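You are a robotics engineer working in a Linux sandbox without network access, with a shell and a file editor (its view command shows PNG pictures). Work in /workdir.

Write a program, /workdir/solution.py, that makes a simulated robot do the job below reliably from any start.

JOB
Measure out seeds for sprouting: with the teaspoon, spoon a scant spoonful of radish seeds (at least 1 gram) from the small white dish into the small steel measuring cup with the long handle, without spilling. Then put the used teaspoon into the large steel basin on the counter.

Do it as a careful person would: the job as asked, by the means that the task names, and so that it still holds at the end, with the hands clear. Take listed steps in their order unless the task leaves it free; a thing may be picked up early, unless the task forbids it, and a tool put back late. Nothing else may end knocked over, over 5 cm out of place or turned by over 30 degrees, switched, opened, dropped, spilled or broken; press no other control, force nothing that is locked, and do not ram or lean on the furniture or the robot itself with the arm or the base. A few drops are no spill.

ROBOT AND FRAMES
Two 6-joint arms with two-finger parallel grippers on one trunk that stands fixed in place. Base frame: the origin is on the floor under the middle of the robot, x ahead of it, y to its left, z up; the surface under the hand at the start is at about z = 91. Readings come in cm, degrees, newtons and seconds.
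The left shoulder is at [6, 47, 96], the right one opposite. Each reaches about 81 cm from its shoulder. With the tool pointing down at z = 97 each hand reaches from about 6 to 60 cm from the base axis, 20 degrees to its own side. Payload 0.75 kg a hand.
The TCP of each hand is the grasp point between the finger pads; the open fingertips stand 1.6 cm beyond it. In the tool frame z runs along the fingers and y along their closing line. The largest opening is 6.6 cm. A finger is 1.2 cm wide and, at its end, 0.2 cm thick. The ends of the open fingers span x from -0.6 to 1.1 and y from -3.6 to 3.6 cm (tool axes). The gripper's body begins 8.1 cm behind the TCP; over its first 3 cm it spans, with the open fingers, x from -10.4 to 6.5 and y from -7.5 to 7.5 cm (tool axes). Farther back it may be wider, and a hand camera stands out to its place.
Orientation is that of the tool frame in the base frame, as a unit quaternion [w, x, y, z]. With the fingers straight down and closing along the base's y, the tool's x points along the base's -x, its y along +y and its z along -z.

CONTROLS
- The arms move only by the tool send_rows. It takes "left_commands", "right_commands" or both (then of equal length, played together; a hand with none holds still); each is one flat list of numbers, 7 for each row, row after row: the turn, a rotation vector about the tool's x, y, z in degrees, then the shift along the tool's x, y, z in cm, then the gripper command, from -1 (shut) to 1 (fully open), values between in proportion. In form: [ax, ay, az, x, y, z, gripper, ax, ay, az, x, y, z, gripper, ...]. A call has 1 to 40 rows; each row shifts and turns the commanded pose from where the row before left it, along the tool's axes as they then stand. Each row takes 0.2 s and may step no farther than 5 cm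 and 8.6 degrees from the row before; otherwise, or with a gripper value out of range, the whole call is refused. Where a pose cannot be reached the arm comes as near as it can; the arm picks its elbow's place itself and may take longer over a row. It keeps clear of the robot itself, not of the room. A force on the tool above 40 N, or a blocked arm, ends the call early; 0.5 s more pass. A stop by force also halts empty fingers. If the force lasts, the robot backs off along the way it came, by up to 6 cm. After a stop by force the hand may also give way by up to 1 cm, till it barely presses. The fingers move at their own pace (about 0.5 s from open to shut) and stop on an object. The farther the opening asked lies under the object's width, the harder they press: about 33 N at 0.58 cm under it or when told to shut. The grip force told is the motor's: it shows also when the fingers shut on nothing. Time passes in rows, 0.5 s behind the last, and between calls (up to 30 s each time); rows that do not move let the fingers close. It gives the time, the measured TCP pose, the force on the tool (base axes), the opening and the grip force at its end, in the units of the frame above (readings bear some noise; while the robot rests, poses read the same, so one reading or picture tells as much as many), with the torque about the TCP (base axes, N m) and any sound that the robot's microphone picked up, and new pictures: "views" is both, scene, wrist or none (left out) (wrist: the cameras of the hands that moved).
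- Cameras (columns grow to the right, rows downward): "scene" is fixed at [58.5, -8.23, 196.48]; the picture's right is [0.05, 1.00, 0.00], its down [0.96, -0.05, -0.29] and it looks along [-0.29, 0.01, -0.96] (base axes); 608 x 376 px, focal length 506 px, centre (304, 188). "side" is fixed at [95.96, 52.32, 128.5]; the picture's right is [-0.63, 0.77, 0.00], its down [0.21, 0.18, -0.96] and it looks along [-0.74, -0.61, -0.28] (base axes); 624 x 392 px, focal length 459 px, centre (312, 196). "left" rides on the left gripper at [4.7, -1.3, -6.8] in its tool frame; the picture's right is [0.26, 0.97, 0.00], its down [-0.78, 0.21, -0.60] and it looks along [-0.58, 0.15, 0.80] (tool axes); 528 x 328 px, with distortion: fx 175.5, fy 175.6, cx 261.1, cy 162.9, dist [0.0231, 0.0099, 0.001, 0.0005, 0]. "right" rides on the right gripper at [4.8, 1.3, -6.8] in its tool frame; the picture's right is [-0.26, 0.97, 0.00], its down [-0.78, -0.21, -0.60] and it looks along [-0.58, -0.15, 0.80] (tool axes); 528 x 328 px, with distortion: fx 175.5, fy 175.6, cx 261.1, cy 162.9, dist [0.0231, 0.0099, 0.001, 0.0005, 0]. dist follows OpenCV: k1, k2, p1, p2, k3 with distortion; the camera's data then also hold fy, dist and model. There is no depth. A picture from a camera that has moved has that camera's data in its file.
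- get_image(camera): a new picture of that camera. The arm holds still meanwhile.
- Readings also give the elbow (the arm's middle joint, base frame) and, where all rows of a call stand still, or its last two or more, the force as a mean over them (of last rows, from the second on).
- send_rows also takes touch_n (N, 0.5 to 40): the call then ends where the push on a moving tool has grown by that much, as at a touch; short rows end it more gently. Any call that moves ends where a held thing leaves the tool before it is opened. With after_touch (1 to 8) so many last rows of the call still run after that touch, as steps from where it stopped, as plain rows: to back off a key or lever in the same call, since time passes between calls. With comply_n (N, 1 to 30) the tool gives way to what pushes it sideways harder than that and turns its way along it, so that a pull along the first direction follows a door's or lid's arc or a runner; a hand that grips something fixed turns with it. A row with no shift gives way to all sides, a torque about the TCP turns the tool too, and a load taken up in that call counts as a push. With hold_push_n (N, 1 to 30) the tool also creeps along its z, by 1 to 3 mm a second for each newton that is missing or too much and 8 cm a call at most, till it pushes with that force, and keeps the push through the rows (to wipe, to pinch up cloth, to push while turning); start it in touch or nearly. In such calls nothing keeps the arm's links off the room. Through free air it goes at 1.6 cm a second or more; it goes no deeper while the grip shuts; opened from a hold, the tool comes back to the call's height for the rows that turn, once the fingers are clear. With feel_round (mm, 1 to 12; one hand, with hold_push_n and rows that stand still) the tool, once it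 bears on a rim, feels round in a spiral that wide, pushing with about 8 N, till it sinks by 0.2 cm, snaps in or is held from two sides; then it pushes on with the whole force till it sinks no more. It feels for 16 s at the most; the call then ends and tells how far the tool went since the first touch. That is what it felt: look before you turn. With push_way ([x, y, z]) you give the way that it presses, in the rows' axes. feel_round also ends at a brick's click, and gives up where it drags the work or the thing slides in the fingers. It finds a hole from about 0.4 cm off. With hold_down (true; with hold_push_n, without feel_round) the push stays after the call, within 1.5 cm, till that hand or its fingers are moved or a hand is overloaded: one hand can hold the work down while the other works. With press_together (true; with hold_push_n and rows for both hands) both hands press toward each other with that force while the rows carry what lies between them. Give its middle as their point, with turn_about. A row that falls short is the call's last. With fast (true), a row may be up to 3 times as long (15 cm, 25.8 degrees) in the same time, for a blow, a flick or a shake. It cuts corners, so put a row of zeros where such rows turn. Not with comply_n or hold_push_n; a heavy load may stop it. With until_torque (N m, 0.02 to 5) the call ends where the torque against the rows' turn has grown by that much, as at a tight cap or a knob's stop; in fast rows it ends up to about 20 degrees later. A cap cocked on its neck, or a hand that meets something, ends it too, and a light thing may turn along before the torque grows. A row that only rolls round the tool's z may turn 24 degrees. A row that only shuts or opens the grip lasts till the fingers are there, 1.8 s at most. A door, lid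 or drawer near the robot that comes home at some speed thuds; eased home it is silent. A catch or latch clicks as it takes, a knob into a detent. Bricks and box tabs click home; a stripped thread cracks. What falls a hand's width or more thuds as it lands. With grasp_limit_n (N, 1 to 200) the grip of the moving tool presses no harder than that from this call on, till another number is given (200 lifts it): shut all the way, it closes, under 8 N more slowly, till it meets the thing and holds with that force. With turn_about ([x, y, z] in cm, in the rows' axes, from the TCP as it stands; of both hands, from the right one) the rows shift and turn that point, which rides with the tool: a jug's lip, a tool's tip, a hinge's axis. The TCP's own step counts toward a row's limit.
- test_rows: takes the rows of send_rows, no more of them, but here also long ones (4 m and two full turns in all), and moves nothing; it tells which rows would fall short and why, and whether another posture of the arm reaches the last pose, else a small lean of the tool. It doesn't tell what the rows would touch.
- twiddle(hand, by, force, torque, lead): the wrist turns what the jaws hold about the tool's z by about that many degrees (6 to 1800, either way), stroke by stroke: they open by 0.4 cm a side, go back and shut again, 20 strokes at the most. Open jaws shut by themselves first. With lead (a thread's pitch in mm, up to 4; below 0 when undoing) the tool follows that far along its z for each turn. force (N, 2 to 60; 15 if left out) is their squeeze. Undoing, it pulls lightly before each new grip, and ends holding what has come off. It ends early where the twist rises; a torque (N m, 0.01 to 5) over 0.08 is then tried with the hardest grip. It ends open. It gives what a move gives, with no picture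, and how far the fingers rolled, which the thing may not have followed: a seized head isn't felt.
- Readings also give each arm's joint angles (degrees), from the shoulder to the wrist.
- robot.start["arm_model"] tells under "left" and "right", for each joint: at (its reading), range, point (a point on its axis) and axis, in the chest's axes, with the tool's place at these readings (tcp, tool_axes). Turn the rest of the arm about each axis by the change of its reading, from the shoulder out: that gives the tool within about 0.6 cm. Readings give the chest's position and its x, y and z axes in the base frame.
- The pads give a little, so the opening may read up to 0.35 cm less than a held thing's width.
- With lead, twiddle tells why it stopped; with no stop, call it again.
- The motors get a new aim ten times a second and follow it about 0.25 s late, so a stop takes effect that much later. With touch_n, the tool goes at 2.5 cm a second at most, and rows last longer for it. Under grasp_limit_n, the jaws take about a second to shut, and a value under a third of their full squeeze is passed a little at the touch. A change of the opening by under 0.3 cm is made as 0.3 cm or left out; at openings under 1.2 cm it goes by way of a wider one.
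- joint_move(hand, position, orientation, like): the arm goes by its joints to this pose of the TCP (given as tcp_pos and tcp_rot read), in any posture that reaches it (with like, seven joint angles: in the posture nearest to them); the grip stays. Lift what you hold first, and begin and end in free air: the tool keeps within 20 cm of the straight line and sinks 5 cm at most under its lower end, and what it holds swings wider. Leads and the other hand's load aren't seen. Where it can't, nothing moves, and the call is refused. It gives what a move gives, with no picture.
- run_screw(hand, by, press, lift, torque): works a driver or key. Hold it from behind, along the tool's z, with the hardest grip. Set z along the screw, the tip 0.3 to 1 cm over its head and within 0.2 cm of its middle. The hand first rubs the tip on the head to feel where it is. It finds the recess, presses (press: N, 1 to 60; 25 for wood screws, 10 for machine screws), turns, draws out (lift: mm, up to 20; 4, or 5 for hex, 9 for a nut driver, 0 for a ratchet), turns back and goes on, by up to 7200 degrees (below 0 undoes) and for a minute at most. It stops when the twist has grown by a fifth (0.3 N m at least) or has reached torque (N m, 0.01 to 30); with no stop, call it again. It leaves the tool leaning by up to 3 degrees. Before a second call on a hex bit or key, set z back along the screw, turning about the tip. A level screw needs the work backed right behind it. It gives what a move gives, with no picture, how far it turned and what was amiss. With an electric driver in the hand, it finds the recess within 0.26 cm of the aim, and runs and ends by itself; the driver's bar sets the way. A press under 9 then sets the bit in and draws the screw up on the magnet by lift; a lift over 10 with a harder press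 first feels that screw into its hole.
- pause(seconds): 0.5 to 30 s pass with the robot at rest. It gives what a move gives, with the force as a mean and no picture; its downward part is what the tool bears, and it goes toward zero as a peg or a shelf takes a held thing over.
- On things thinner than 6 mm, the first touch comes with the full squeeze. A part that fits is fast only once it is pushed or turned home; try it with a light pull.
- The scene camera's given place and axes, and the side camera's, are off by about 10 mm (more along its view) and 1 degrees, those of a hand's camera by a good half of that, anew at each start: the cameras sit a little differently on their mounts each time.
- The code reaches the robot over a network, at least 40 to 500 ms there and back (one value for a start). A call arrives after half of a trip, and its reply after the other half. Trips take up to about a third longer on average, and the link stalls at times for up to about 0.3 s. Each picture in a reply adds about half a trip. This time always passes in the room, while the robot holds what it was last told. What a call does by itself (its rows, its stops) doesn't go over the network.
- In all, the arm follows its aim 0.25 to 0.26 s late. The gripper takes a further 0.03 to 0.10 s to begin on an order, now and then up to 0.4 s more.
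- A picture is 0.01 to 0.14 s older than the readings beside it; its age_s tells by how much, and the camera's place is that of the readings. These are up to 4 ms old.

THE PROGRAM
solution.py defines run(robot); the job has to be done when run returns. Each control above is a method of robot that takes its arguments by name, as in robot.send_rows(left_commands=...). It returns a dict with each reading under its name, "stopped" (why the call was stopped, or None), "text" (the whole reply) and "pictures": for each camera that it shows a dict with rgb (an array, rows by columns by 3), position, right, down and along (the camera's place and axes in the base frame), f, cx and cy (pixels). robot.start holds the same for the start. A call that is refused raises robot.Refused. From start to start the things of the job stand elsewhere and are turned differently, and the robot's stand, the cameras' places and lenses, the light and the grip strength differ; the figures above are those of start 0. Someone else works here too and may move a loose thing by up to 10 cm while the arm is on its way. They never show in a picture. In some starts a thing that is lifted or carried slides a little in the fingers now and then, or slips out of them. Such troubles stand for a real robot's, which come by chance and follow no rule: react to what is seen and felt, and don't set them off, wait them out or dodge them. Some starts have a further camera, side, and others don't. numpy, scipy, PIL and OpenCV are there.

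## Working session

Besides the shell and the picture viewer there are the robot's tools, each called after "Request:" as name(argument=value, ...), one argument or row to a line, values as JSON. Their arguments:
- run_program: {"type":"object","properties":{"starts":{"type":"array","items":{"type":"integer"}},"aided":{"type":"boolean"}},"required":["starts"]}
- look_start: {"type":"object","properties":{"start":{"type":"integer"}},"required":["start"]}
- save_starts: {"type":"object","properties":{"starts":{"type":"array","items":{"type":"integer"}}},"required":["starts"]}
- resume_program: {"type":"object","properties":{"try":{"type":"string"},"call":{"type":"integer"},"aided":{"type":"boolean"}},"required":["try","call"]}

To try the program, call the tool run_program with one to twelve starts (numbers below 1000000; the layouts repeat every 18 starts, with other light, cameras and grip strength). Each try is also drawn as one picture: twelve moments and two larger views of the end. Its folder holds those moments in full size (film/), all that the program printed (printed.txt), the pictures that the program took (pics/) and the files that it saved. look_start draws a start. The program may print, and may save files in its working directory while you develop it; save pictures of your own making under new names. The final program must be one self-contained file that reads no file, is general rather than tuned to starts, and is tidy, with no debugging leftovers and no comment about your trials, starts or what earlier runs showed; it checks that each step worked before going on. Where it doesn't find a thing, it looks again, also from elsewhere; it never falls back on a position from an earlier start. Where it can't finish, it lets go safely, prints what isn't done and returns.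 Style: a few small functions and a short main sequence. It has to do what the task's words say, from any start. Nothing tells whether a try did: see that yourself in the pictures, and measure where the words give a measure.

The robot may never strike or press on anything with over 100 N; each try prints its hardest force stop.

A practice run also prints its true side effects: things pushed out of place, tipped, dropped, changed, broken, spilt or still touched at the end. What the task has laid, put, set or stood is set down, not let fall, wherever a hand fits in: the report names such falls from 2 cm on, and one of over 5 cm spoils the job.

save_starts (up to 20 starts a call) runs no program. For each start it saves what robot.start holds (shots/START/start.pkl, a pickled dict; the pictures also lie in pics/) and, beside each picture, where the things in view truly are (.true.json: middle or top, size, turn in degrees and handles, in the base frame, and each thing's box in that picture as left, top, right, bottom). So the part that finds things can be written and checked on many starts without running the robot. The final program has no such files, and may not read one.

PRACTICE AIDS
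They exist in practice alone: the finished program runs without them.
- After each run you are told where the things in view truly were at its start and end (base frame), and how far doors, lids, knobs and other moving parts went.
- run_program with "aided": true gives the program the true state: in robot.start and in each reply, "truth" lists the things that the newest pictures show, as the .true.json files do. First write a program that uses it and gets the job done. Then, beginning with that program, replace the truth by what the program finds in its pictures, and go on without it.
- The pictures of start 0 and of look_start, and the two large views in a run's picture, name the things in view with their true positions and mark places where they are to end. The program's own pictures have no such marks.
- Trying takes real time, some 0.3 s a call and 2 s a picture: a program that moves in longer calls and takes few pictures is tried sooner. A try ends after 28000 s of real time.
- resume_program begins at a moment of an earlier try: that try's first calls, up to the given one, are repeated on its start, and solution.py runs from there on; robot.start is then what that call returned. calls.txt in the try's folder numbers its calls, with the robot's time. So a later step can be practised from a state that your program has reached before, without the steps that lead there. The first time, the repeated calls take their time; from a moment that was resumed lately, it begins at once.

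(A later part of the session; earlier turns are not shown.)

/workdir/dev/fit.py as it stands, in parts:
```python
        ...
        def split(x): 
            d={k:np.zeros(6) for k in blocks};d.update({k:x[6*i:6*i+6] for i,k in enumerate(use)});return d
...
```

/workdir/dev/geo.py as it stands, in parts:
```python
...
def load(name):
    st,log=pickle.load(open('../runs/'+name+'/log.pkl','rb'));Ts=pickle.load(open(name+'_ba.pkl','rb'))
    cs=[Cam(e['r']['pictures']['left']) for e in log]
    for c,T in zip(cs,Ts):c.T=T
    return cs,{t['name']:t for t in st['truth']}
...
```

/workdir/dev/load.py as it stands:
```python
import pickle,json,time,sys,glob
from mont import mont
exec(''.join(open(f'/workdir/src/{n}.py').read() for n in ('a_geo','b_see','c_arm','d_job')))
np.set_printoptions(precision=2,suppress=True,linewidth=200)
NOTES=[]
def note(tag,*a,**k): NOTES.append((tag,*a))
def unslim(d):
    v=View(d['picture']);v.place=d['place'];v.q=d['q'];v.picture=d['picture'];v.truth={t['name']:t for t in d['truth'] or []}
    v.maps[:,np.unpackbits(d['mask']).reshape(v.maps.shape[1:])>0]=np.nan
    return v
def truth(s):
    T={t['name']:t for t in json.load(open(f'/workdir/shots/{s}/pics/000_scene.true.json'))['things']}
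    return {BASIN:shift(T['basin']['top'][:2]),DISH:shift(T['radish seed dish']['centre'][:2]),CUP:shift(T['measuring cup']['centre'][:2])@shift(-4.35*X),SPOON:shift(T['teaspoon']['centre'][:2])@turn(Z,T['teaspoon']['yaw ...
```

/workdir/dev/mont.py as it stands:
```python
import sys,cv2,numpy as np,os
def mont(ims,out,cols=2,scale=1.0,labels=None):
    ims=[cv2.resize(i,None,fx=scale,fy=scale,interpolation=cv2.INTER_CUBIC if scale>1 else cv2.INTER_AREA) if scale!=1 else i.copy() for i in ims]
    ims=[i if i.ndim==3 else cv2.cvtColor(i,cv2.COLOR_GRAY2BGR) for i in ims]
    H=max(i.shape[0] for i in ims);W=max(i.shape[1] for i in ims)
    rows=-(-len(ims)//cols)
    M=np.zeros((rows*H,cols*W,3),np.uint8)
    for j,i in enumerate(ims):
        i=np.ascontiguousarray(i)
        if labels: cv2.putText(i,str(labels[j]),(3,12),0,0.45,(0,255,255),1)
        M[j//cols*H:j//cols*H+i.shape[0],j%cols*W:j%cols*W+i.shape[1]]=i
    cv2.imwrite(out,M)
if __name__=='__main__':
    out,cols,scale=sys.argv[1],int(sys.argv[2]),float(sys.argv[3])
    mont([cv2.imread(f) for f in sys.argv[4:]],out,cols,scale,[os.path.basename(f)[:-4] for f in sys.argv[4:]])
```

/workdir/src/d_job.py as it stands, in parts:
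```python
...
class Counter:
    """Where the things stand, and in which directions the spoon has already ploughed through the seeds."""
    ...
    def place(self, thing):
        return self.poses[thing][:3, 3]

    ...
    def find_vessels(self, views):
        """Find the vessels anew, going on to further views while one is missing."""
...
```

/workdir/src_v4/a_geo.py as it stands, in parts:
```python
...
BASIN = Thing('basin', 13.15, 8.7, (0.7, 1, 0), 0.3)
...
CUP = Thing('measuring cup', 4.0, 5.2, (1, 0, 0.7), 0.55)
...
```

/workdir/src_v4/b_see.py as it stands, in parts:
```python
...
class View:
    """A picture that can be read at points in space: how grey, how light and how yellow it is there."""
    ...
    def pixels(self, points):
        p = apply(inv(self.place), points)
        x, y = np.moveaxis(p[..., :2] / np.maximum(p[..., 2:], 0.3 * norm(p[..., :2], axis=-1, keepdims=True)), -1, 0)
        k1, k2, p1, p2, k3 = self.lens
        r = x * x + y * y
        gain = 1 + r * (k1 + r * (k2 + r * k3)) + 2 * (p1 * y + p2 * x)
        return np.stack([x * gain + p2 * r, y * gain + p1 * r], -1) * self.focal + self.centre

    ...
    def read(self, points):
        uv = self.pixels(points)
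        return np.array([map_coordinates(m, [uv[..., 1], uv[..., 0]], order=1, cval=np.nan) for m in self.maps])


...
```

Request:
run_program(
  starts=[200,201,202,203,204,205,206,207,208,209,210,211],
)

```text
start 200: the program ran to its end; ended at 1154 s after 503 calls; force stops 0; side effects: none; picture: runs/043_start200/film.png
truly, at the start (base frame, cm): teaspoon middle [37.1, 17.4, 91.7], turned -42.0 degrees; radish seed dish middle [51.2, 21.7, 93.3], turned 166.0 degrees; measuring cup middle [57.2, 33.0, 93.6], turned 0.0 degrees; basin top [49.0, -13.0, 91.4], turned -90.0 degrees; kitchen scale tare button middle [61.8, -42.1, 92.9], slid to -0.0 (shut 0.0, open 0.2); steel basin middle [49.0, -13.0, 95.4], turned -90.0 degrees
truly, at the end (base frame, cm): teaspoon middle [41.1, 9.5, 91.7], turned -63.0 degrees; radish seed dish middle [51.2, 21.7, 93.3], turned 166.0 degrees; measuring cup middle [57.2, 33.0, 93.6], turned 0.0 degrees; basin top [49.0, -13.0, 91.4], turned -90.0 degrees; kitchen scale tare button middle [61.8, -42.1, 92.9], slid to -0.0 (shut 0.0, open 0.2); steel basin middle [49.0, -13.0, 95.4], turned -90.0 degrees; kitchen scale middle [70.0, -36.0, 91.9], turned -86.0 degrees
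truly, parts that move: kitchen scale tare button slides from 0 (shut) to 2 (open) mm: -0 at the start, -0 to -0 on the way, -0 at the end; seed cupboard drawer slides from 0 (shut) to 475 (open) mm: 0 at the start, 0 to 0 on the way, 0 at the end
Setback: no way to lay the teaspoon out.
Setback: the teaspoon is not where it was.
Setback: no way to lay the teaspoon out.
Setback: no way to lay the teaspoon out.
Setback: no way to lay the teaspoon out.
Setback: no way to lay the teaspoon out.
Setback: no way to lay the teaspoon out.
Setback: no way to lay the teaspoon out.
Setback: no way to lay the teaspoon out.
Setback: no way to lay the teaspoon out.
Setback: no way to lay the teaspoon out.
Setback: no way to lay the teaspoon out.
Setback: no way to lay the teaspoon out.
Setback: the teaspoon turned in the fingers.
Setback: no way to lay the teaspoon out.
Setback: no way to lay the teaspoon out.
Setback: no way to lay the teaspoon out.
Setback: no way to lay the teaspoon out.
Setback: no way to lay the teaspoon out.
Not done: the teaspoon is not in the basin.

start 201: the program ran to its end; ended at 413 s after 168 calls; force stops 0; side effects: none; picture: runs/043_start201/film.png
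truly, at the start (base frame, cm): teaspoon middle [42.4, 1.5, 91.7], turned -31.0 degrees; radish seed dish middle [52.3, 15.3, 93.3], turned -174.0 degrees; measuring cup middle [57.2, 28.0, 93.6], turned 0.0 degrees; basin top [49.0, -18.0, 91.4], turned -90.0 degrees; kitchen scale tare button middle [61.8, -47.1, 92.9], slid to -0.0 (shut 0.0, open 0.2); steel basin middle [49.0, -18.0, 95.4], turned -90.0 degrees
truly, at the end (base frame, cm): teaspoon middle [49.0, -17.8, 92.1], turned 136.0 degrees; radish seed dish middle [52.5, 15.2, 93.3], turned -174.0 degrees; measuring cup middle [57.2, 28.0, 93.6], turned 0.0 degrees; basin top [49.0, -18.0, 91.4], turned -90.0 degrees; kitchen scale tare button middle [61.8, -47.1, 92.9], slid to -0.0 (shut 0.0, open 0.2); steel basin middle [49.0, -18.0, 95.4], turned -90.0 degrees
truly, parts that move: kitchen scale tare button slides from 0 (shut) to 2 (open) mm: -0 at the start, -0 to -0 on the way, -0 at the end; seed cupboard drawer slides from 0 (shut) to 475 (open) mm: 0 at the start, 0 to 0 on the way, 0 at the end
Setback: the teaspoon slipped from the right hand.

start 202: the program ran to its end; ended at 310 s after 136 calls; force stops 0; side effects: none; picture: runs/043_start202/film.png
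truly, at the start (base frame, cm): teaspoon middle [38.1, 6.0, 91.7], turned -60.0 degrees; radish seed dish middle [50.6, 8.6, 93.3], turned -71.0 degrees; measuring cup middle [57.2, 28.0, 93.6], turned 0.0 degrees; basin top [49.0, -18.0, 91.4], turned -90.0 degrees; kitchen scale tare button middle [61.8, -47.1, 92.9], slid to -0.0 (shut 0.0, open 0.2); steel basin middle [49.0, -18.0, 95.4], turned -90.0 degrees
truly, at the end (base frame, cm): teaspoon middle [49.2, -18.2, 92.1], turned -66.0 degrees; radish seed dish middle [50.6, 8.6, 93.3], turned -71.0 degrees; measuring cup middle [57.2, 28.0, 93.6], turned 0.0 degrees; basin top [49.0, -18.0, 91.4], turned -90.0 degrees; kitchen scale tare button middle [61.8, -47.1, 92.9], slid to -0.0 (shut 0.0, open 0.2); steel basin middle [49.0, -18.0, 95.4], turned -90.0 degrees
truly, parts that move: kitchen scale tare button slides from 0 (shut) to 2 (open) mm: -0 at the start, -0 to -0 on the way, -0 at the end; seed cupboard drawer slides from 0 (shut) to 475 (open) mm: 0 at the start, 0 to 0 on the way, 0 at the end

start 203: the program ran to its end; ended at 502 s after 203 calls; force stops 0; side effects: none; picture: runs/043_start203/film.png
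truly, at the start (base frame, cm): teaspoon middle [42.5, 6.6, 91.7], turned -178.0 degrees; radish seed dish middle [48.7, 16.6, 93.3], turned -176.0 degrees; measuring cup middle [52.2, 33.0, 93.6], turned 0.0 degrees; basin top [44.0, -13.0, 91.4], turned -90.0 degrees; kitchen scale tare button middle [56.8, -42.1, 92.9], slid to -0.0 (shut 0.0, open 0.2); steel basin middle [44.0, -13.0, 95.4], turned -90.0 degrees; kitchen scale middle [65.0, -36.0, 91.9], turned -86.0 degrees
truly, at the end (base frame, cm): teaspoon middle [44.3, -13.2, 92.1], turned -57.0 degrees; radish seed dish middle [48.7, 16.6, 93.3], turned -176.0 degrees; measuring cup middle [52.2, 33.0, 93.6], turned 0.0 degrees; basin top [44.0, -13.0, 91.4], turned -90.0 degrees; kitchen scale tare button middle [56.8, -42.1, 92.9], slid to -0.0 (shut 0.0, open 0.2); steel basin middle [44.0, -13.0, 95.4], turned -90.0 degrees; kitchen scale middle [65.0, -36.0, 91.9], turned -86.0 degrees; rag middle [66.8, 38.2, 91.5], its own corners [[52.5, 45.9, 91.1], [62.4, 24.5, 91.1], [77.5, 28.9, 92.4], [58.6, 43.1, 91.4]], 61% lying open
truly, parts that move: kitchen scale tare button slides from 0 (shut) to 2 (open) mm: -0 at the start, -0 to -0 on the way, -0 at the end; seed cupboard drawer slides from 0 (shut) to 475 (open) mm: 0 at the start, 0 to 0 on the way, 0 at the end; right crockery cupboard door turns from 0 (shut) to 108 (open) degrees: 0 at the start, 0 to 0 on the way, 0 at the end
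Setback: the teaspoon is not where it was.
Setback: the teaspoon turned in the fingers.
Setback: the teaspoon slipped from the right hand.

start 204: the program ran to its end; ended at 364 s after 145 calls; force stops 0; side effects: none; picture: runs/043_start204/film.png
truly, at the start (base frame, cm): teaspoon middle [31.6, 5.5, 91.7], turned -96.0 degrees; radish seed dish middle [46.9, 7.0, 93.3], turned 105.0 degrees; measuring cup middle [52.2, 28.0, 93.6], turned 0.0 degrees; basin top [44.0, -18.0, 91.4], turned -90.0 degrees; kitchen scale tare button middle [56.8, -47.1, 92.9], slid to -0.0 (shut 0.0, open 0.2); steel basin middle [44.0, -18.0, 95.4], turned -90.0 degrees; kitchen scale middle [65.0, -41.0, 91.9], turned -86.0 degrees; seed cupboard drawer middle [47.8, -31.4, 78.0], slid to 0.0 (shut 0.0, open 47.5)
truly, at the end (base frame, cm): teaspoon middle [44.2, -17.8, 92.1], turned -19.0 degrees; radish seed dish middle [46.9, 7.0, 93.3], turned 105.0 degrees; measuring cup middle [52.2, 28.0, 93.6], turned 0.0 degrees; basin top [44.0, -18.0, 91.4], turned -90.0 degrees; kitchen scale tare button middle [56.8, -47.1, 92.9], slid to -0.0 (shut 0.0, open 0.2); steel basin middle [44.0, -18.0, 95.4], turned -90.0 degrees; kitchen scale middle [65.0, -41.0, 91.9], turned -86.0 degrees; rag middle [66.8, 33.2, 91.5], its own corners [[52.5, 40.9, 91.1], [62.4, 19.5, 91.1], [77.5, 23.9, 92.4], [58.6, 38.1, 91.4]], 61% lying open
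truly, parts that move: kitchen scale tare button slides from 0 (shut) to 2 (open) mm: -0 at the start, -0 to -0 on the way, -0 at the end; seed cupboard drawer slides from 0 (shut) to 475 (open) mm: 0 at the start, 0 to 0 on the way, 0 at the end
Setback: the teaspoon slipped from the left hand.

start 205: the program ran to its end; ended at 434 s after 190 calls; force stops 0; side effects: none; picture: runs/043_start205/film.png
truly, at the start (base frame, cm): teaspoon middle [39.3, 16.2, 91.7], turned -36.0 degrees; radish seed dish middle [54.0, 23.7, 93.3], turned 5.0 degrees; measuring cup middle [57.2, 38.0, 93.6], turned 0.0 degrees; basin top [51.2, -5.5, 91.4], turned -174.0 degrees; kitchen scale tare button middle [61.8, -37.1, 92.9], slid to -0.0 (shut 0.0, open 0.2)
truly, at the end (base frame, cm): teaspoon middle [51.3, -5.1, 92.1], turned -116.0 degrees; radish seed dish middle [54.0, 23.7, 93.3], turned 5.0 degrees; measuring cup middle [57.2, 38.0, 93.6], turned 0.0 degrees; basin top [51.2, -5.5, 91.4], turned -174.0 degrees
truly, parts that move: kitchen scale tare button slides from 0 (shut) to 2 (open) mm: -0 at the start, -0 to -0 on the way, -0 at the end; seed cupboard drawer slides from 0 (shut) to 475 (open) mm: 0 at the start, 0 to 0 on the way, 0 at the end
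Setback: the teaspoon turned in the fingers.
Setback: the teaspoon slipped from the left hand.
Setback: the teaspoon slipped from the right hand.

start 206: the program ran to its end; ended at 315 s after 131 calls; force stops 0; side effects: none; picture: runs/043_start206/film.png
truly, at the start (base frame, cm): teaspoon middle [29.1, 9.4, 91.7], turned -167.0 degrees; radish seed dish middle [44.8, 14.1, 93.3], turned 12.0 degrees; measuring cup middle [52.2, 28.0, 93.6], turned 0.0 degrees; basin top [35.6, -15.5, 91.4], turned -88.0 degrees; kitchen scale tare button middle [56.8, -47.1, 92.9], slid to -0.0 (shut 0.0, open 0.2); steel basin middle [35.6, -15.5, 95.4], turned -88.0 degrees; kitchen scale middle [65.0, -41.0, 91.9], turned -86.0 degrees; seed cupboard drawer middle [47.8, -31.4, 78.0], slid to 0.0 (shut 0.0, open 47.5)
truly, at the end (base frame, cm): teaspoon middle [35.8, -16.1, 92.1], turned -13.0 degrees; radish seed dish middle [44.8, 14.1, 93.3], turned 12.0 degrees; measuring cup middle [52.2, 28.0, 93.6], turned 0.0 degrees; basin top [35.4, -16.0, 91.4], turned -87.0 degrees; kitchen scale tare button middle [56.8, -47.1, 92.9], slid to -0.0 (shut 0.0, open 0.2); steel basin middle [35.4, -16.0, 95.4], turned -87.0 degrees; kitchen scale middle [65.0, -41.0, 91.9], turned -86.0 degrees; seed cupboard drawer middle [47.8, -31.4, 78.0], slid to 0.0 (shut 0.0, open 47.5)
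truly, parts that move: kitchen scale tare button slides from 0 (shut) to 2 (open) mm: -0 at the start, -0 to -0 on the way, -0 at the end; seed cupboard drawer slides from 0 (shut) to 475 (open) mm: 0 at the start, 0 to 0 on the way, 0 at the end; right crockery cupboard door turns from 0 (shut) to 108 (open) degrees: 0 at the start, 0 to 0 on the way, 0 at the end

start 207: the program ran to its end; ended at 438 s after 180 calls; force stops 0; side effects: none; picture: runs/043_start207/film.png
truly, at the start (base frame, cm): teaspoon middle [35.9, 14.9, 91.7], turned -81.0 degrees; radish seed dish middle [44.7, 20.4, 93.3], turned 2.0 degrees; measuring cup middle [52.2, 33.0, 93.6], turned 0.0 degrees; basin top [44.0, -13.0, 91.4], turned -90.0 degrees; kitchen scale tare button middle [56.8, -42.1, 92.9], slid to -0.0 (shut 0.0, open 0.2); steel basin middle [44.0, -13.0, 95.4], turned -90.0 degrees; kitchen scale middle [65.0, -36.0, 91.9], turned -86.0 degrees
truly, at the end (base frame, cm): teaspoon middle [43.9, -12.8, 92.1], turned -58.0 degrees; radish seed dish middle [44.8, 20.3, 93.3], turned 2.0 degrees; measuring cup middle [52.2, 33.0, 93.6], turned 0.0 degrees; basin top [44.0, -13.0, 91.4], turned -90.0 degrees; steel basin middle [44.0, -13.0, 95.4], turned -90.0 degrees; rag middle [66.8, 38.2, 91.5], its own corners [[52.5, 45.9, 91.1], [62.4, 24.5, 91.1], [77.5, 28.9, 92.4], [58.6, 43.1, 91.4]], 61% lying open
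truly, parts that move: kitchen scale tare button slides from 0 (shut) to 2 (open) mm: -0 at the start, -0 to -0 on the way, -0 at the end; seed cupboard drawer slides from 0 (shut) to 475 (open) mm: 0 at the start, 0 to 0 on the way, 0 at the end; right crockery cupboard door turns from 0 (shut) to 108 (open) degrees: 0 at the start, 0 to 0 on the way, 0 at the end
Setback: the teaspoon is not where it was.
Setback: the teaspoon slipped from the right hand.
Setback: the teaspoon slipped from the right hand.

start 208: the program ran to its end; ended at 378 s after 144 calls; force stops 0; side effects: none; picture: runs/043_start208/film.png
truly, at the start (base frame, cm): teaspoon middle [44.8, 7.7, 91.7], turned 12.0 degrees; radish seed dish middle [49.7, 22.3, 93.3], turned 168.0 degrees; measuring cup middle [57.2, 38.0, 93.6], turned 0.0 degrees; basin top [43.4, -12.4, 91.4], turned 92.0 degrees; kitchen scale tare button middle [61.8, -37.1, 92.9], slid to -0.0 (shut 0.0, open 0.2); steel basin middle [43.4, -12.4, 95.4], turned 92.0 degrees
truly, at the end (base frame, cm): teaspoon middle [43.5, -12.6, 92.1], turned -55.0 degrees; radish seed dish middle [49.7, 22.3, 93.3], turned 168.0 degrees; measuring cup middle [57.2, 38.0, 93.6], turned 0.0 degrees; basin top [43.4, -12.4, 91.4], turned 92.0 degrees; steel basin middle [43.4, -12.4, 95.4], turned 92.0 degrees
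truly, parts that move: kitchen scale tare button slides from 0 (shut) to 2 (open) mm: -0 at the start, -0 to -0 on the way, -0 at the end; seed cupboard drawer slides from 0 (shut) to 475 (open) mm: 0 at the start, 0 to 0 on the way, 0 at the end

start 209: the program ran to its end; ended at 387 s after 152 calls; force stops 0; side effects: none; picture: runs/043_start209/film.png
truly, at the start (base frame, cm): teaspoon middle [32.0, 7.0, 91.7], turned -21.0 degrees; radish seed dish middle [48.0, 8.6, 93.3], turned -155.0 degrees; measuring cup middle [52.2, 33.0, 93.6], turned 0.0 degrees; basin top [35.5, -14.1, 91.4], turned -89.0 degrees; kitchen scale tare button middle [56.8, -42.1, 92.9], slid to -0.0 (shut 0.0, open 0.2); steel basin middle [35.5, -14.1, 95.4], turned -89.0 degrees; kitchen scale middle [65.0, -36.0, 91.9], turned -86.0 degrees
truly, at the end (base frame, cm): teaspoon middle [35.1, -14.1, 92.1], turned -1.0 degrees; radish seed dish middle [48.2, 8.4, 93.3], turned -155.0 degrees; measuring cup middle [52.2, 33.0, 93.6], turned 0.0 degrees; basin top [35.5, -14.2, 91.4], turned -88.0 degrees; kitchen scale tare button middle [56.8, -42.1, 92.9], slid to -0.0 (shut 0.0, open 0.2); steel basin middle [35.5, -14.2, 95.4], turned -88.0 degrees; kitchen scale middle [65.0, -36.0, 91.9], turned -86.0 degrees; seed cupboard drawer middle [47.8, -26.4, 78.0], slid to 0.0 (shut 0.0, open 47.5)
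truly, parts that move: kitchen scale tare button slides from 0 (shut) to 2 (open) mm: -0 at the start, -0 to -0 on the way, -0 at the end; seed cupboard drawer slides from 0 (shut) to 475 (open) mm: 0 at the start, 0 to 0 on the way, 0 at the end; right crockery cupboard door turns from 0 (shut) to 108 (open) degrees: 0 at the start, 0 to 0 on the way, 0 at the end
Setback: the teaspoon slipped from the right hand.

start 210: the program ran to its end; ended at 352 s after 140 calls; force stops 0; side effects: none; picture: runs/043_start210/film.png
truly, at the start (base frame, cm): teaspoon middle [36.7, 13.0, 91.7], turned 66.0 degrees; radish seed dish middle [48.7, 19.0, 93.3], turned 170.0 degrees; measuring cup middle [52.2, 33.0, 93.6], turned 0.0 degrees; basin top [42.4, -11.8, 91.4], turned -89.0 degrees; kitchen scale tare button middle [56.8, -42.1, 92.9], slid to -0.0 (shut 0.0, open 0.2); steel basin middle [42.4, -11.8, 95.4], turned -89.0 degrees; kitchen scale middle [65.0, -36.0, 91.9], turned -86.0 degrees
truly, at the end (base frame, cm): teaspoon middle [42.5, -12.1, 92.1], turned -57.0 degrees; radish seed dish middle [48.7, 19.0, 93.3], turned 170.0 degrees; measuring cup middle [52.2, 33.0, 93.6], turned 0.0 degrees; basin top [42.4, -11.8, 91.4], turned -88.0 degrees; steel basin middle [42.4, -11.8, 95.4], turned -88.0 degrees; kitchen scale middle [65.0, -36.0, 91.9], turned -86.0 degrees
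truly, parts that move: kitchen scale tare button slides from 0 (shut) to 2 (open) mm: -0 at the start, -0 to -0 on the way, -0 at the end; seed cupboard drawer slides from 0 (shut) to 475 (open) mm: 0 at the start, 0 to 0 on the way, 0 at the end

start 211: the program ran to its end; ended at 577 s after 234 calls; force stops 0; side effects: none; picture: runs/043_start211/film.png
truly, at the start (base frame, cm): teaspoon middle [33.6, 10.0, 91.7], turned -176.0 degrees; radish seed dish middle [47.4, 14.2, 93.3], turned 103.0 degrees; measuring cup middle [52.2, 33.0, 93.6], turned 0.0 degrees; basin top [44.0, -13.0, 91.4], turned -90.0 degrees; kitchen scale tare button middle [56.8, -42.1, 92.9], slid to -0.0 (shut 0.0, open 0.2); steel basin middle [44.0, -13.0, 95.4], turned -90.0 degrees; kitchen scale middle [65.0, -36.0, 91.9], turned -86.0 degrees
truly, at the end (base frame, cm): teaspoon middle [44.2, -14.2, 92.1], turned -57.0 degrees; radish seed dish middle [47.4, 14.2, 93.3], turned 103.0 degrees; measuring cup middle [52.2, 33.0, 93.6], turned 0.0 degrees; basin top [44.5, -14.3, 91.4], turned -88.0 degrees; kitchen scale tare button middle [56.8, -42.1, 92.9], slid to -0.0 (shut 0.0, open 0.2); steel basin middle [44.5, -14.3, 95.4], turned -88.0 degrees; kitchen scale middle [65.0, -36.0, 91.9], turned -86.0 degrees; rag middle [66.8, 38.2, 91.5], its own corners [[52.5, 45.9, 91.1], [62.4, 24.5, 91.1], [77.5, 28.9, 92.4], [58.6, 43.1, 91.4]], 61% lying open
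truly, parts that move: kitchen scale tare button slides from 0 (shut) to 2 (open) mm: -0 at the start, -0 to -0 on the way, -0 at the end; seed cupboard drawer slides from 0 (shut) to 475 (open) mm: 0 at the start, 0 to 0 on the way, 0 at the end; right crockery cupboard door turns from 0 (shut) to 108 (open) degrees: 0 at the start, 0 to 0 on the way, 0 at the end
Setback: the teaspoon is not where it was.
Setback: the teaspoon slipped from the left hand.
Setback: the teaspoon slipped from the left hand.
Setback: the teaspoon slipped from the left hand.
```

```bash
cd /workdir && ls runs/043_start200 runs/043_start200/pics | head -80; head -60 runs/043_start200/calls.txt | cut -c1-200; cat dev/v_final.py
```

```text
runs/043_start200:
calls.txt
film
film.png
pics
printed.txt
solution.py

runs/043_start200/pics:
000_left.json
000_left.png
000_right.json
000_right.png
000_scene.json
000_scene.png
000_side.json
000_side.png
001_left.json
001_left.png
002_right.json
002_right.png
005_scene.json
005_scene.png
008_right.json
008_right.png
010_right.json
010_right.png
013_right.json
013_right.png
015_right.json
015_right.png
018_right.json
018_right.png
020_right.json
020_right.png
023_right.json
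023_right.png
025_right.json
025_right.png
028_right.json
028_right.png
031_right.json
031_right.png
034_scene.json
034_scene.png
037_left.json
037_left.png
039_left.json
039_left.png
042_left.json
042_left.png
044_left.json
044_left.png
047_left.json
047_left.png
049_left.json
049_left.png
052_left.json
052_left.png
054_left.json
054_left.png
057_left.json
057_left.png
059_left.json
059_left.png
062_scene.json
062_scene.png
065_left.json
065_left.png
067_left.json
067_left.png
071_scene.json
071_scene.png
075_left.json
075_left.png
077_left.json
077_left.png
081_left.json
081_left.png
090_scene.json
1 0.1 s get_image
2 0.5 s get_image
3 5.2 s send_rows
4 5.5 s get_image
5 12.1 s send_rows
6 12.4 s get_image
7 16.5 s send_rows
8 16.8 s get_image
9 19.9 s send_rows
10 20.2 s get_image
11 23.7 s send_rows
12 23.9 s get_image
13 28.0 s send_rows
14 28.2 s get_image
15 31.9 s send_rows
16 32.2 s get_image
17 35.7 s send_rows
18 35.9 s get_image
19 39.6 s send_rows
20 39.9 s get_image
21 43.4 s send_rows
22 43.7 s get_image
23 49.0 s send_rows
24 49.2 s get_image
25 54.8 s send_rows
26 55.0 s get_image
27 60.2 s send_rows
28 60.5 s get_image
29 63.8 s send_rows
30 64.0 s get_image
31 68.1 s send_rows
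32 68.4 s get_image
33 72.2 s send_rows
34 72.4 s get_image
35 76.5 s send_rows
36 76.8 s get_image
37 80.3 s send_rows
38 80.5 s get_image
39 85.0 s send_rows
40 85.3 s get_image
41 89.0 s send_rows
42 89.2 s get_image
43 92.7 s send_rows
44 93.0 s get_image
45 97.1 s send_rows
46 97.4 s get_image
47 103.0 s send_rows
48 103.3 s get_image
49 111.9 s send_rows
50 112.2 s get_image
51 114.3 s send_rows
52 114.5 s get_image
53 119.5 s send_rows
54 124.2 s send_rows
55 124.5 s get_image
56 130.3 s send_rows
57 135.5 s send_rows
58 135.8 s get_image
59 138.3 s send_rows
60 138.6 s get_image
"""Last close look into the cup of each unaided run, with the dark area that the program measures."""
from load import *
ims=[];lab=[]
for r in sys.argv[1:]:
  for d in sorted(glob.glob(f'../runs/{r}')):
    s=int(d.split('start')[1]);C=truth(s%18)[CUP][:3,3];areas=[];im=None
    for f in sorted(glob.glob(d+'/pics/*_left.json')):
        p=json.load(open(f));p=p.get('camera',p) if isinstance(p.get('camera'),dict) else p
        pos=np.array(p['position'])-COUNTER;to=C+5.2*Z-pos
        if not(norm(to)<27 and to@p['along']/norm(to)>0.93 and norm(to[:2])<12): continue
        p['rgb']=cv2.imread(f[:-4]+'png')[...,::-1];v=View(p);rim=trace_rim(v,CUP,C)
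        if not rim or norm(to)>norm(truth(s%18)[DISH][:3,3]+5*Z-pos)+3: continue
        floor=grid(0.3*Z,31,.1);light=np.exp(v.read(floor+rim[0])[1]/1.5)-40;light=cv2.GaussianBlur(light,(0,0),1.5)[norm(floor,axis=-1)<3.1]
        areas.append(round(0.01*float(np.sum(light<0.4*np.nanmedian(light))),1))
        uv=v.pixels(grid(rim[0]+0.3*Z,110,0.036)).astype('f4');o=cv2.remap(p['rgb'][...,::-1],uv[...,0],uv[...,1],cv2.INTER_CUBIC).astype('f4')
        im=np.clip(o*130/np.percentile(o[50:170,50:170],70),0,255).astype('u1')
    print(s,areas)
    if im is not None: ims.append(im);lab.append(f'{s} {areas[-1]}')
mont(ims,'../pics/m.png',6,1,lab)
```

View /workdir/runs/043_start200/film.png

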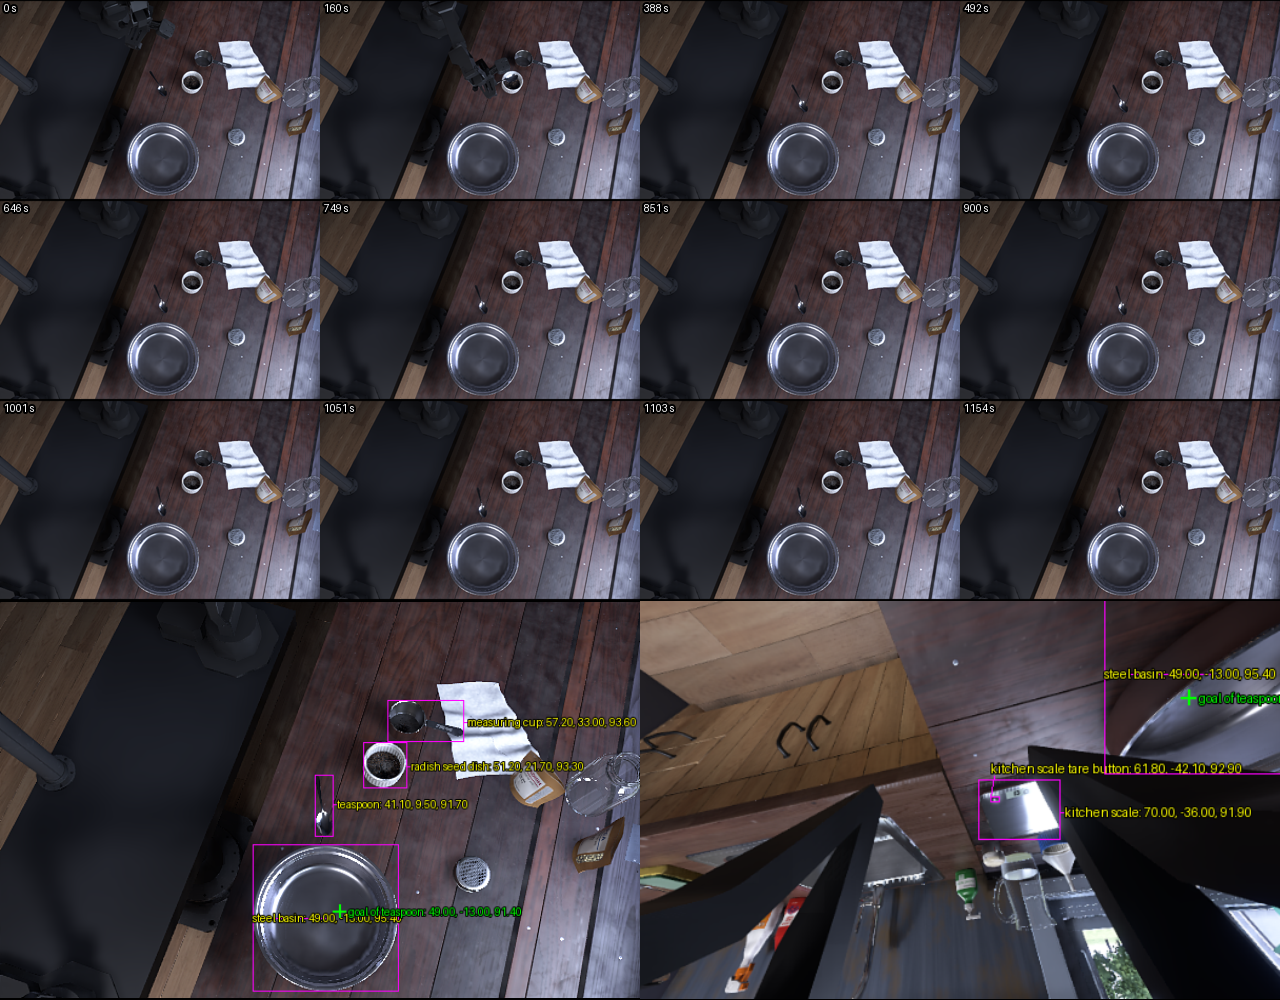

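```bash
cd /workdir/dev && cat load.py && cat t_plan.py && cat > t_200.py <<'E'
from load import *
import sys
for d in sorted(glob.glob('../runs/043*'))+sorted(glob.glob('../runs/039*')):
    s=int(d.split('start')[1]);out=[]
    fs=sorted(glob.glob(d+'/pics/*_scene.json'))
    for f in fs[1:2]+fs[-1:]:
        p=json.load(open(f));p=p.get('camera',p) if isinstance(p.get('camera'),dict) else p
        p['rgb']=cv2.imread(f[:-4]+'png')[...,::-1];v=View(p)
        c=Counter(None)
        c.find_vessels([v]);out.append((round(c.front,1),c.place(BASIN)[:2].round(1)))
    print(s,out,'cup x',truth(s%18)[CUP][0,3])
E
python3 t_200.py
```

```text
import pickle,json,time,sys,glob
from mont import mont
exec(''.join(open(f'/workdir/src/{n}.py').read() for n in ('a_geo','b_see','c_arm','d_job')))
np.set_printoptions(precision=2,suppress=True,linewidth=200)
NOTES=[]
def note(tag,*a,**k): NOTES.append((tag,*a))
def unslim(d):
    v=View(d['picture']);v.place=d['place'];v.q=d['q'];v.picture=d['picture'];v.truth={t['name']:t for t in d['truth'] or []}
    v.maps[:,np.unpackbits(d['mask']).reshape(v.maps.shape[1:])>0]=np.nan
    return v
def truth(s):
    T={t['name']:t for t in json.load(open(f'/workdir/shots/{s}/pics/000_scene.true.json'))['things']}
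    return {BASIN:shift(T['basin']['top'][:2]),DISH:shift(T['radish seed dish']['centre'][:2]),CUP:shift(T['measuring cup']['centre'][:2])@shift(-4.35*X),SPOON:shift(T['teaspoon']['centre'][:2])@turn(Z,T['teaspoon']['yaw'])}
import load
from load import *
ST=pickle.load(open('../shots/0/start.pkl','rb'))
class Rb:
    start=ST
    def get_image(camera): return ST
def desc(h): return f"({apply(h,1.6*Z)[0]:.1f},{np.degrees(np.arcsin(h[0,2]*h[1,1])):.0f}{'f' if h[1,1]<0 else ''})"
def pick_up(arm,holds):
    S=arm.counter.poses[SPOON];hold=easiest(holds, lambda hold: ease_of_grasp(arm, S, [hold]), 'grasp the teaspoon')
    arm.hold=hold; arm.q=arm.joints(raised(S@hold,HOVER)); out.append(f'{arm.side[0]}pick{desc(hold)} {NOTES[-1][2]:.2f}')
def set_down(arm,S):
    e=NOTES[-1][2]; arm.travel(raised(S@arm.hold,HOVER)); arm.hold=None; arm.counter.poses[SPOON]=S; out.append(f'lay{S[:2,3].round()},{bearing(S[:,0]):.0f} {e if isinstance(e,(int,float)) else 1:.2f}')
def play(s,path,**k):
    if s.hold is not None:
        t=max(np.degrees(np.arccos(min(1,(s.pose(q)@inv(s.hold))[2,2]))) for q in path);cl=min(s.clearance(s.pose(q),s.hold) for q in path)
        if t>(9 if s.loaded else 28) or cl<1.5: out.append(f'[tilt{t:.0f} cl{cl:.1f}]')
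    s.q=path[-1]
_co=come_over
def come_over(arm,vessel,*a,**k):
    p=_co(arm,vessel,*a,**k);out.append(f'{vessel.name[-4:]}{len(p)},{bearing(p[0][:,0]):.0f},r{np.degrees(np.arcsin(p[len(p)//2][2,1])):.0f} {[n for n in NOTES if n[0]=="ease"][-1][2]:.2f}');return p
load.pick_up,load.set_down,load.come_over=pick_up,set_down,come_over; Arm.rest=lambda s:None;Arm.play=play;Arm.follow=lambda s,p,*a,**k:setattr(s,'q',s.joints(p[-1]));Counter.has_moved=lambda s,v:False;load.find_spoon=lambda a,b:a.counter.poses[SPOON]
rng=np.random.default_rng(0);N=int(sys.argv[1]);bad=0
for n in range(N):
    s=n%18
    c=Counter(Rb);c.poses=truth(s);edge=c.place(CUP)[0]-24;out=[]
    if N>18:
        while 1:
            c.poses=truth(s);k=[SPOON,SPOON,DISH,CUP][rng.integers(4)];a=rng.uniform(0,7);d=rng.uniform(4,10)*np.array([np.cos(a),np.sin(a)])
            c.poses[k]=shift(d)@c.poses[k]@turn(Z,rng.uniform(-25,25))
            if c.place(SPOON)[0]>edge+3 and c.clearance(apply(c.poses[SPOON],SPOON_POINTS))>1 and norm(c.place(SPOON)-c.place(BASIN))>13 and norm(c.place(DISH)-c.place(CUP))>10 and norm(c.place(DISH)-c.place(BASIN))>19:break
        out.append(f'{k.name} {c.place(k)[:2].round()} {bearing(c.poses[k][:,0]):.0f} cl{c.clearance(apply(c.poses[SPOON],SPOON_POINTS)):.1f}')
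    c.front=edge+1.5;L,R=Arm(Rb,'left',c),Arm(Rb,'right',c);t0=time.time();ok=1
    try:
        taker,holds=basin_hand(L,R)
        take_spoon(L,best_holds(L,SCOOPING_HOLDS,DISH,SCOOPS[1:]),L,R)
        scoop(L);tip_out(L,CUP);lay_out(L,taker,holds);take_spoon(taker,holds,L,R);set_down(taker,come_over(taker,BASIN,SET_DOWNS)[-1])
    except Trouble as t: out.append(str(t).upper());ok=0;bad+=1
    if N==18 or not ok: print(s,' | '.join(out if N==18 else out[:2]+out[-1:]).replace(' 1.00','').replace(',r0',''),f'{time.time()-t0:.0f}s')
print(bad,'of',N)
200 [(np.float64(39.4), array([ 46.6, -15.2])), (np.float64(39.4), array([ 46.6, -15.2]))] cup x 52.85
201 [(np.float64(41.8), array([ 49. , -18.6])), (np.float64(41.8), array([ 49. , -18.6]))] cup x 52.85
202 [(np.float64(28.0), array([ 48., -20.])), (np.float64(28.0), array([ 48.2, -20. ]))] cup x 52.85
203 [(np.float64(23.6), array([ 43.6, -12.8])), (np.float64(23.6), array([ 43.6, -12.8]))] cup x 47.85
204 [(np.float64(22.0), array([ 42.2, -16.4])), (np.float64(22.0), array([ 42.2, -16.4]))] cup x 47.85
205 [(np.float64(40.9), array([49.4, -6.2])), (np.float64(40.9), array([49.4, -6.2]))] cup x 52.85
206 [(np.float64(23.7), array([ 35.2, -17. ])), (np.float64(23.7), array([ 35.2, -17.4]))] cup x 47.85
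207 [(np.float64(25.2), array([ 45.4, -11.6])), (np.float64(25.1), array([ 45.6, -11.4]))] cup x 47.85
208 [(np.float64(25.8), array([ 41. , -12.6])), (np.float64(33.5), array([ 41. , -12.6]))] cup x 52.85
209 [(np.float64(24.0), array([ 36. , -15.4])), (np.float64(24.0), array([ 35.8, -15.6]))] cup x 47.85
210 [(np.float64(25.1), array([ 43.6, -12.8])), (np.float64(25.1), array([ 43.6, -12.8]))] cup x 47.85
211 [(np.float64(22.8), array([ 42.6, -12. ])), (np.float64(22.8), array([ 43. , -13.2]))] cup x 47.85
100 [(np.float64(29.8), array([ 44. , -10.8])), (np.float64(30.0), array([ 44. , -10.8]))] cup x 52.85
101 [(np.float64(22.6), array([ 34.4, -16. ])), (np.float64(22.6), array([ 34.4, -16. ]))] cup x 47.85
102 [(np.float64(23.7), array([ 42.2, -11.6])), (np.float64(23.7), array([ 42.2, -11.6]))] cup x 47.85
103 [(np.float64(25.0), array([ 45., -12.])), (np.float64(25.0), array([ 45.2, -12. ]))] cup x 47.85
104 [(np.float64(31.0), array([ 44. , -11.2])), (np.float64(31.0), array([ 44.2, -11.2]))] cup x 57.85
105 [(np.float64(22.8), array([ 35.6, -19.8])), (np.float64(22.8), array([ 35.6, -19.8]))] cup x 47.85
106 [(np.float64(23.5), array([ 36. , -17.8])), (np.float64(23.5), array([ 36.2, -17.8]))] cup x 47.85
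107 [(np.float64(27.0), array([39.2, -7.6])), (np.float64(27.0), array([39. , -7.4]))] cup x 52.85
108 [(np.float64(24.2), array([ 44.2, -13.2])), (np.float64(24.2), array([ 44.2, -13.2]))] cup x 47.85
109 [(np.float64(20.6), array([ 41.6, -11.2])), (np.float64(20.6), array([ 41.6, -11.2]))] cup x 47.85
110 [(np.float64(28.8), array([ 48.6, -13.2])), (np.float64(28.8), array([ 47. , -13.4]))] cup x 52.85
111 [(np.float64(30.8), array([ 50.6, -15.4])), (np.float64(30.8), array([ 50.6, -15.4]))] cup x 52.85
```

```bash
cd /workdir/dev && cat > t_edge.py <<'E'
from load import *
ims=[];lab=[]
for s in (200,201,205,208,202,111):
    d=glob.glob(f'../runs/0[34]*_start{s}')[-1]
    f=sorted(glob.glob(d+'/pics/*_scene.json'))[-1]
    p=json.load(open(f));p=p.get('camera',p) if isinstance(p.get('camera'),dict) else p
    im=cv2.imread(f[:-4]+'png');p['rgb']=im[...,::-1];v=View(p)
    c=Counter(None);c.find_vessels([v]);inside=c.place(BASIN)+[-7,15,0]
    strip = inside - np.arange(0, 18, 0.25)[:, None, None] * X + np.arange(0, 25, 0.4)[:, None] * Y
    g, light, yellow = (np.median(np.nan_to_num(v.read(strip) - v.read(strip + 1.5 * X), nan=9), axis=2))
    print(s,c.front);print(' x',strip[::4,0,0].round(0));print(' g',g[::4]);print(' l',light[::4]);print(' y',yellow[::4])
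    im=im.copy()
    cv2.polylines(im,[v.pixels(strip[[0,0,-1,-1],[0,-1,-1,0]]).astype(np.int32)],True,(0,255,0),1)
    ims.append(im);lab.append(str(s))
mont(ims,'../pics/m.png',2,1,lab)
E
python3 t_edge.py
```

```text
200 39.35
 x [40. 39. 38. 37. 36. 35. 34. 33. 32. 31. 30. 29. 28. 27. 26. 25. 24. 23.]
 g [ 0.06  0.12 -0.12 -0.13  0.14 -0.17 -0.4   0.01 -0.13  0.06 -0.17  0.19  0.08  0.13  0.48  0.14  0.   -0.24]
 l [ 0.03  0.01  0.01 -0.    0.03  0.02  0.06  0.02  0.01 -0.03  0.06 -0.05 -0.02 -0.14 -0.44  0.01 -0.1  -0.28]
 y [-0.17 -0.1   0.04  0.04 -0.1   0.06  0.2   0.02  0.09 -0.04  0.02 -0.13 -0.07  0.28  0.9   0.04 -0.09  0.06]
201 41.75
 x [42. 41. 40. 39. 38. 37. 36. 35. 34. 33. 32. 31. 30. 29. 28. 27. 26. 25.]
 g [-0.15  0.04 -0.12  0.02  0.19 -0.03 -0.31  0.07 -0.08  0.08 -0.08 -0.01  0.08  0.18  0.24  0.49  0.05 -0.05]
 l [ 0.03 -0.02  0.01 -0.   -0.02  0.01  0.07 -0.02  0.04 -0.02  0.05  0.01 -0.02  0.01 -0.9  -0.08  0.02  0.02]
 y [-0.06 -0.09  0.06 -0.02 -0.11  0.02  0.19 -0.07  0.07 -0.04  0.06  0.04 -0.11  0.09  0.67  0.22 -0.05 -0.12]
205 40.9
 x [42. 41. 40. 39. 38. 37. 36. 35. 34. 33. 32. 31. 30. 29. 28. 27. 26. 25.]
 g [-0.09  0.19  0.15  0.03  0.1  -0.18  0.05  0.14 -0.14 -0.17 -0.01 -0.07 -0.02 -0.06  0.13  0.04 -0.    0.35]
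 l [ 0.01  0.03  0.01  0.16 -0.02  0.05  0.01 -0.03  0.05  0.03 -0.02 -0.06 -0.03  0.04 -0.04 -0.01 -0.25 -0.72]
 y [ 0.06 -0.03 -0.16  0.07 -0.06  0.12 -0.04 -0.09  0.12  0.08 -0.01  0.01 -0.03  0.05 -0.1  -0.05  0.29  0.96]
208 33.5
 x [34. 33. 32. 31. 30. 29. 28. 27. 26. 25. 24. 23. 22. 21. 20. 19. 18. 17.]
 g [-0.15 -0.25  0.02  0.    0.11 -0.22 -0.05  0.13  0.23 -0.04  0.35 -0.03 -0.02  0.31  1.02  0.68  0.42  0.51]
 l [ 0.06  0.09  0.02  0.04 -0.04  0.08 -0.04 -0.03 -0.05 -0.83 -0.06 -0.01  0.01  0.03 -0.35  0.07  0.2   0.65]
 y [ 0.08  0.15 -0.02  0.04 -0.1   0.14  0.02 -0.07  0.07  1.15  0.38  0.12  0.03 -0.24 -1.27 -0.63 -0.47 -0.4 ]
202 27.950000000000003
 x [41. 40. 39. 38. 37. 36. 35. 34. 33. 32. 31. 30. 29. 28. 27. 26. 25. 24.]
 g [-0.15  0.01  0.   -0.04  0.13 -0.02 -0.3   0.01 -0.08  0.09 -0.02 -0.    0.13  0.12  0.35  0.58 -0.09 -0.07]
 l [-0.02 -0.04  0.01  0.04 -0.01  0.01  0.05 -0.    0.03 -0.03  0.06 -0.01 -0.01 -0.04 -0.91 -0.16 -0.02  0.01]
 y [-0.04 -0.07  0.1   0.03 -0.09 -0.01  0.17  0.    0.1  -0.02  0.07 -0.06 -0.07  0.02  0.7   0.4   0.09 -0.05]
111 30.85
 x [44. 43. 42. 41. 40. 39. 38. 37. 36. 35. 34. 33. 32. 31. 30. 29. 28. 27.]
 g [-0.02  0.1  -0.16  0.03  0.25 -0.22 -0.21 -0.   -0.03  0.05 -0.17  0.14  0.   -0.15  0.11  0.1   0.05  0.06]
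 l [ 0.12 -0.01  0.03  0.01 -0.03  0.04  0.02 -0.02 -0.05 -0.01  0.05 -0.03  0.   -0.65 -0.89  0.03  0.04  0.05]
 y [-0.02 -0.04  0.09  0.01 -0.12  0.1   0.09 -0.02 -0.02 -0.02  0.04 -0.1  -0.03  0.38  0.96  0.06 -0.04 -0.01]
```

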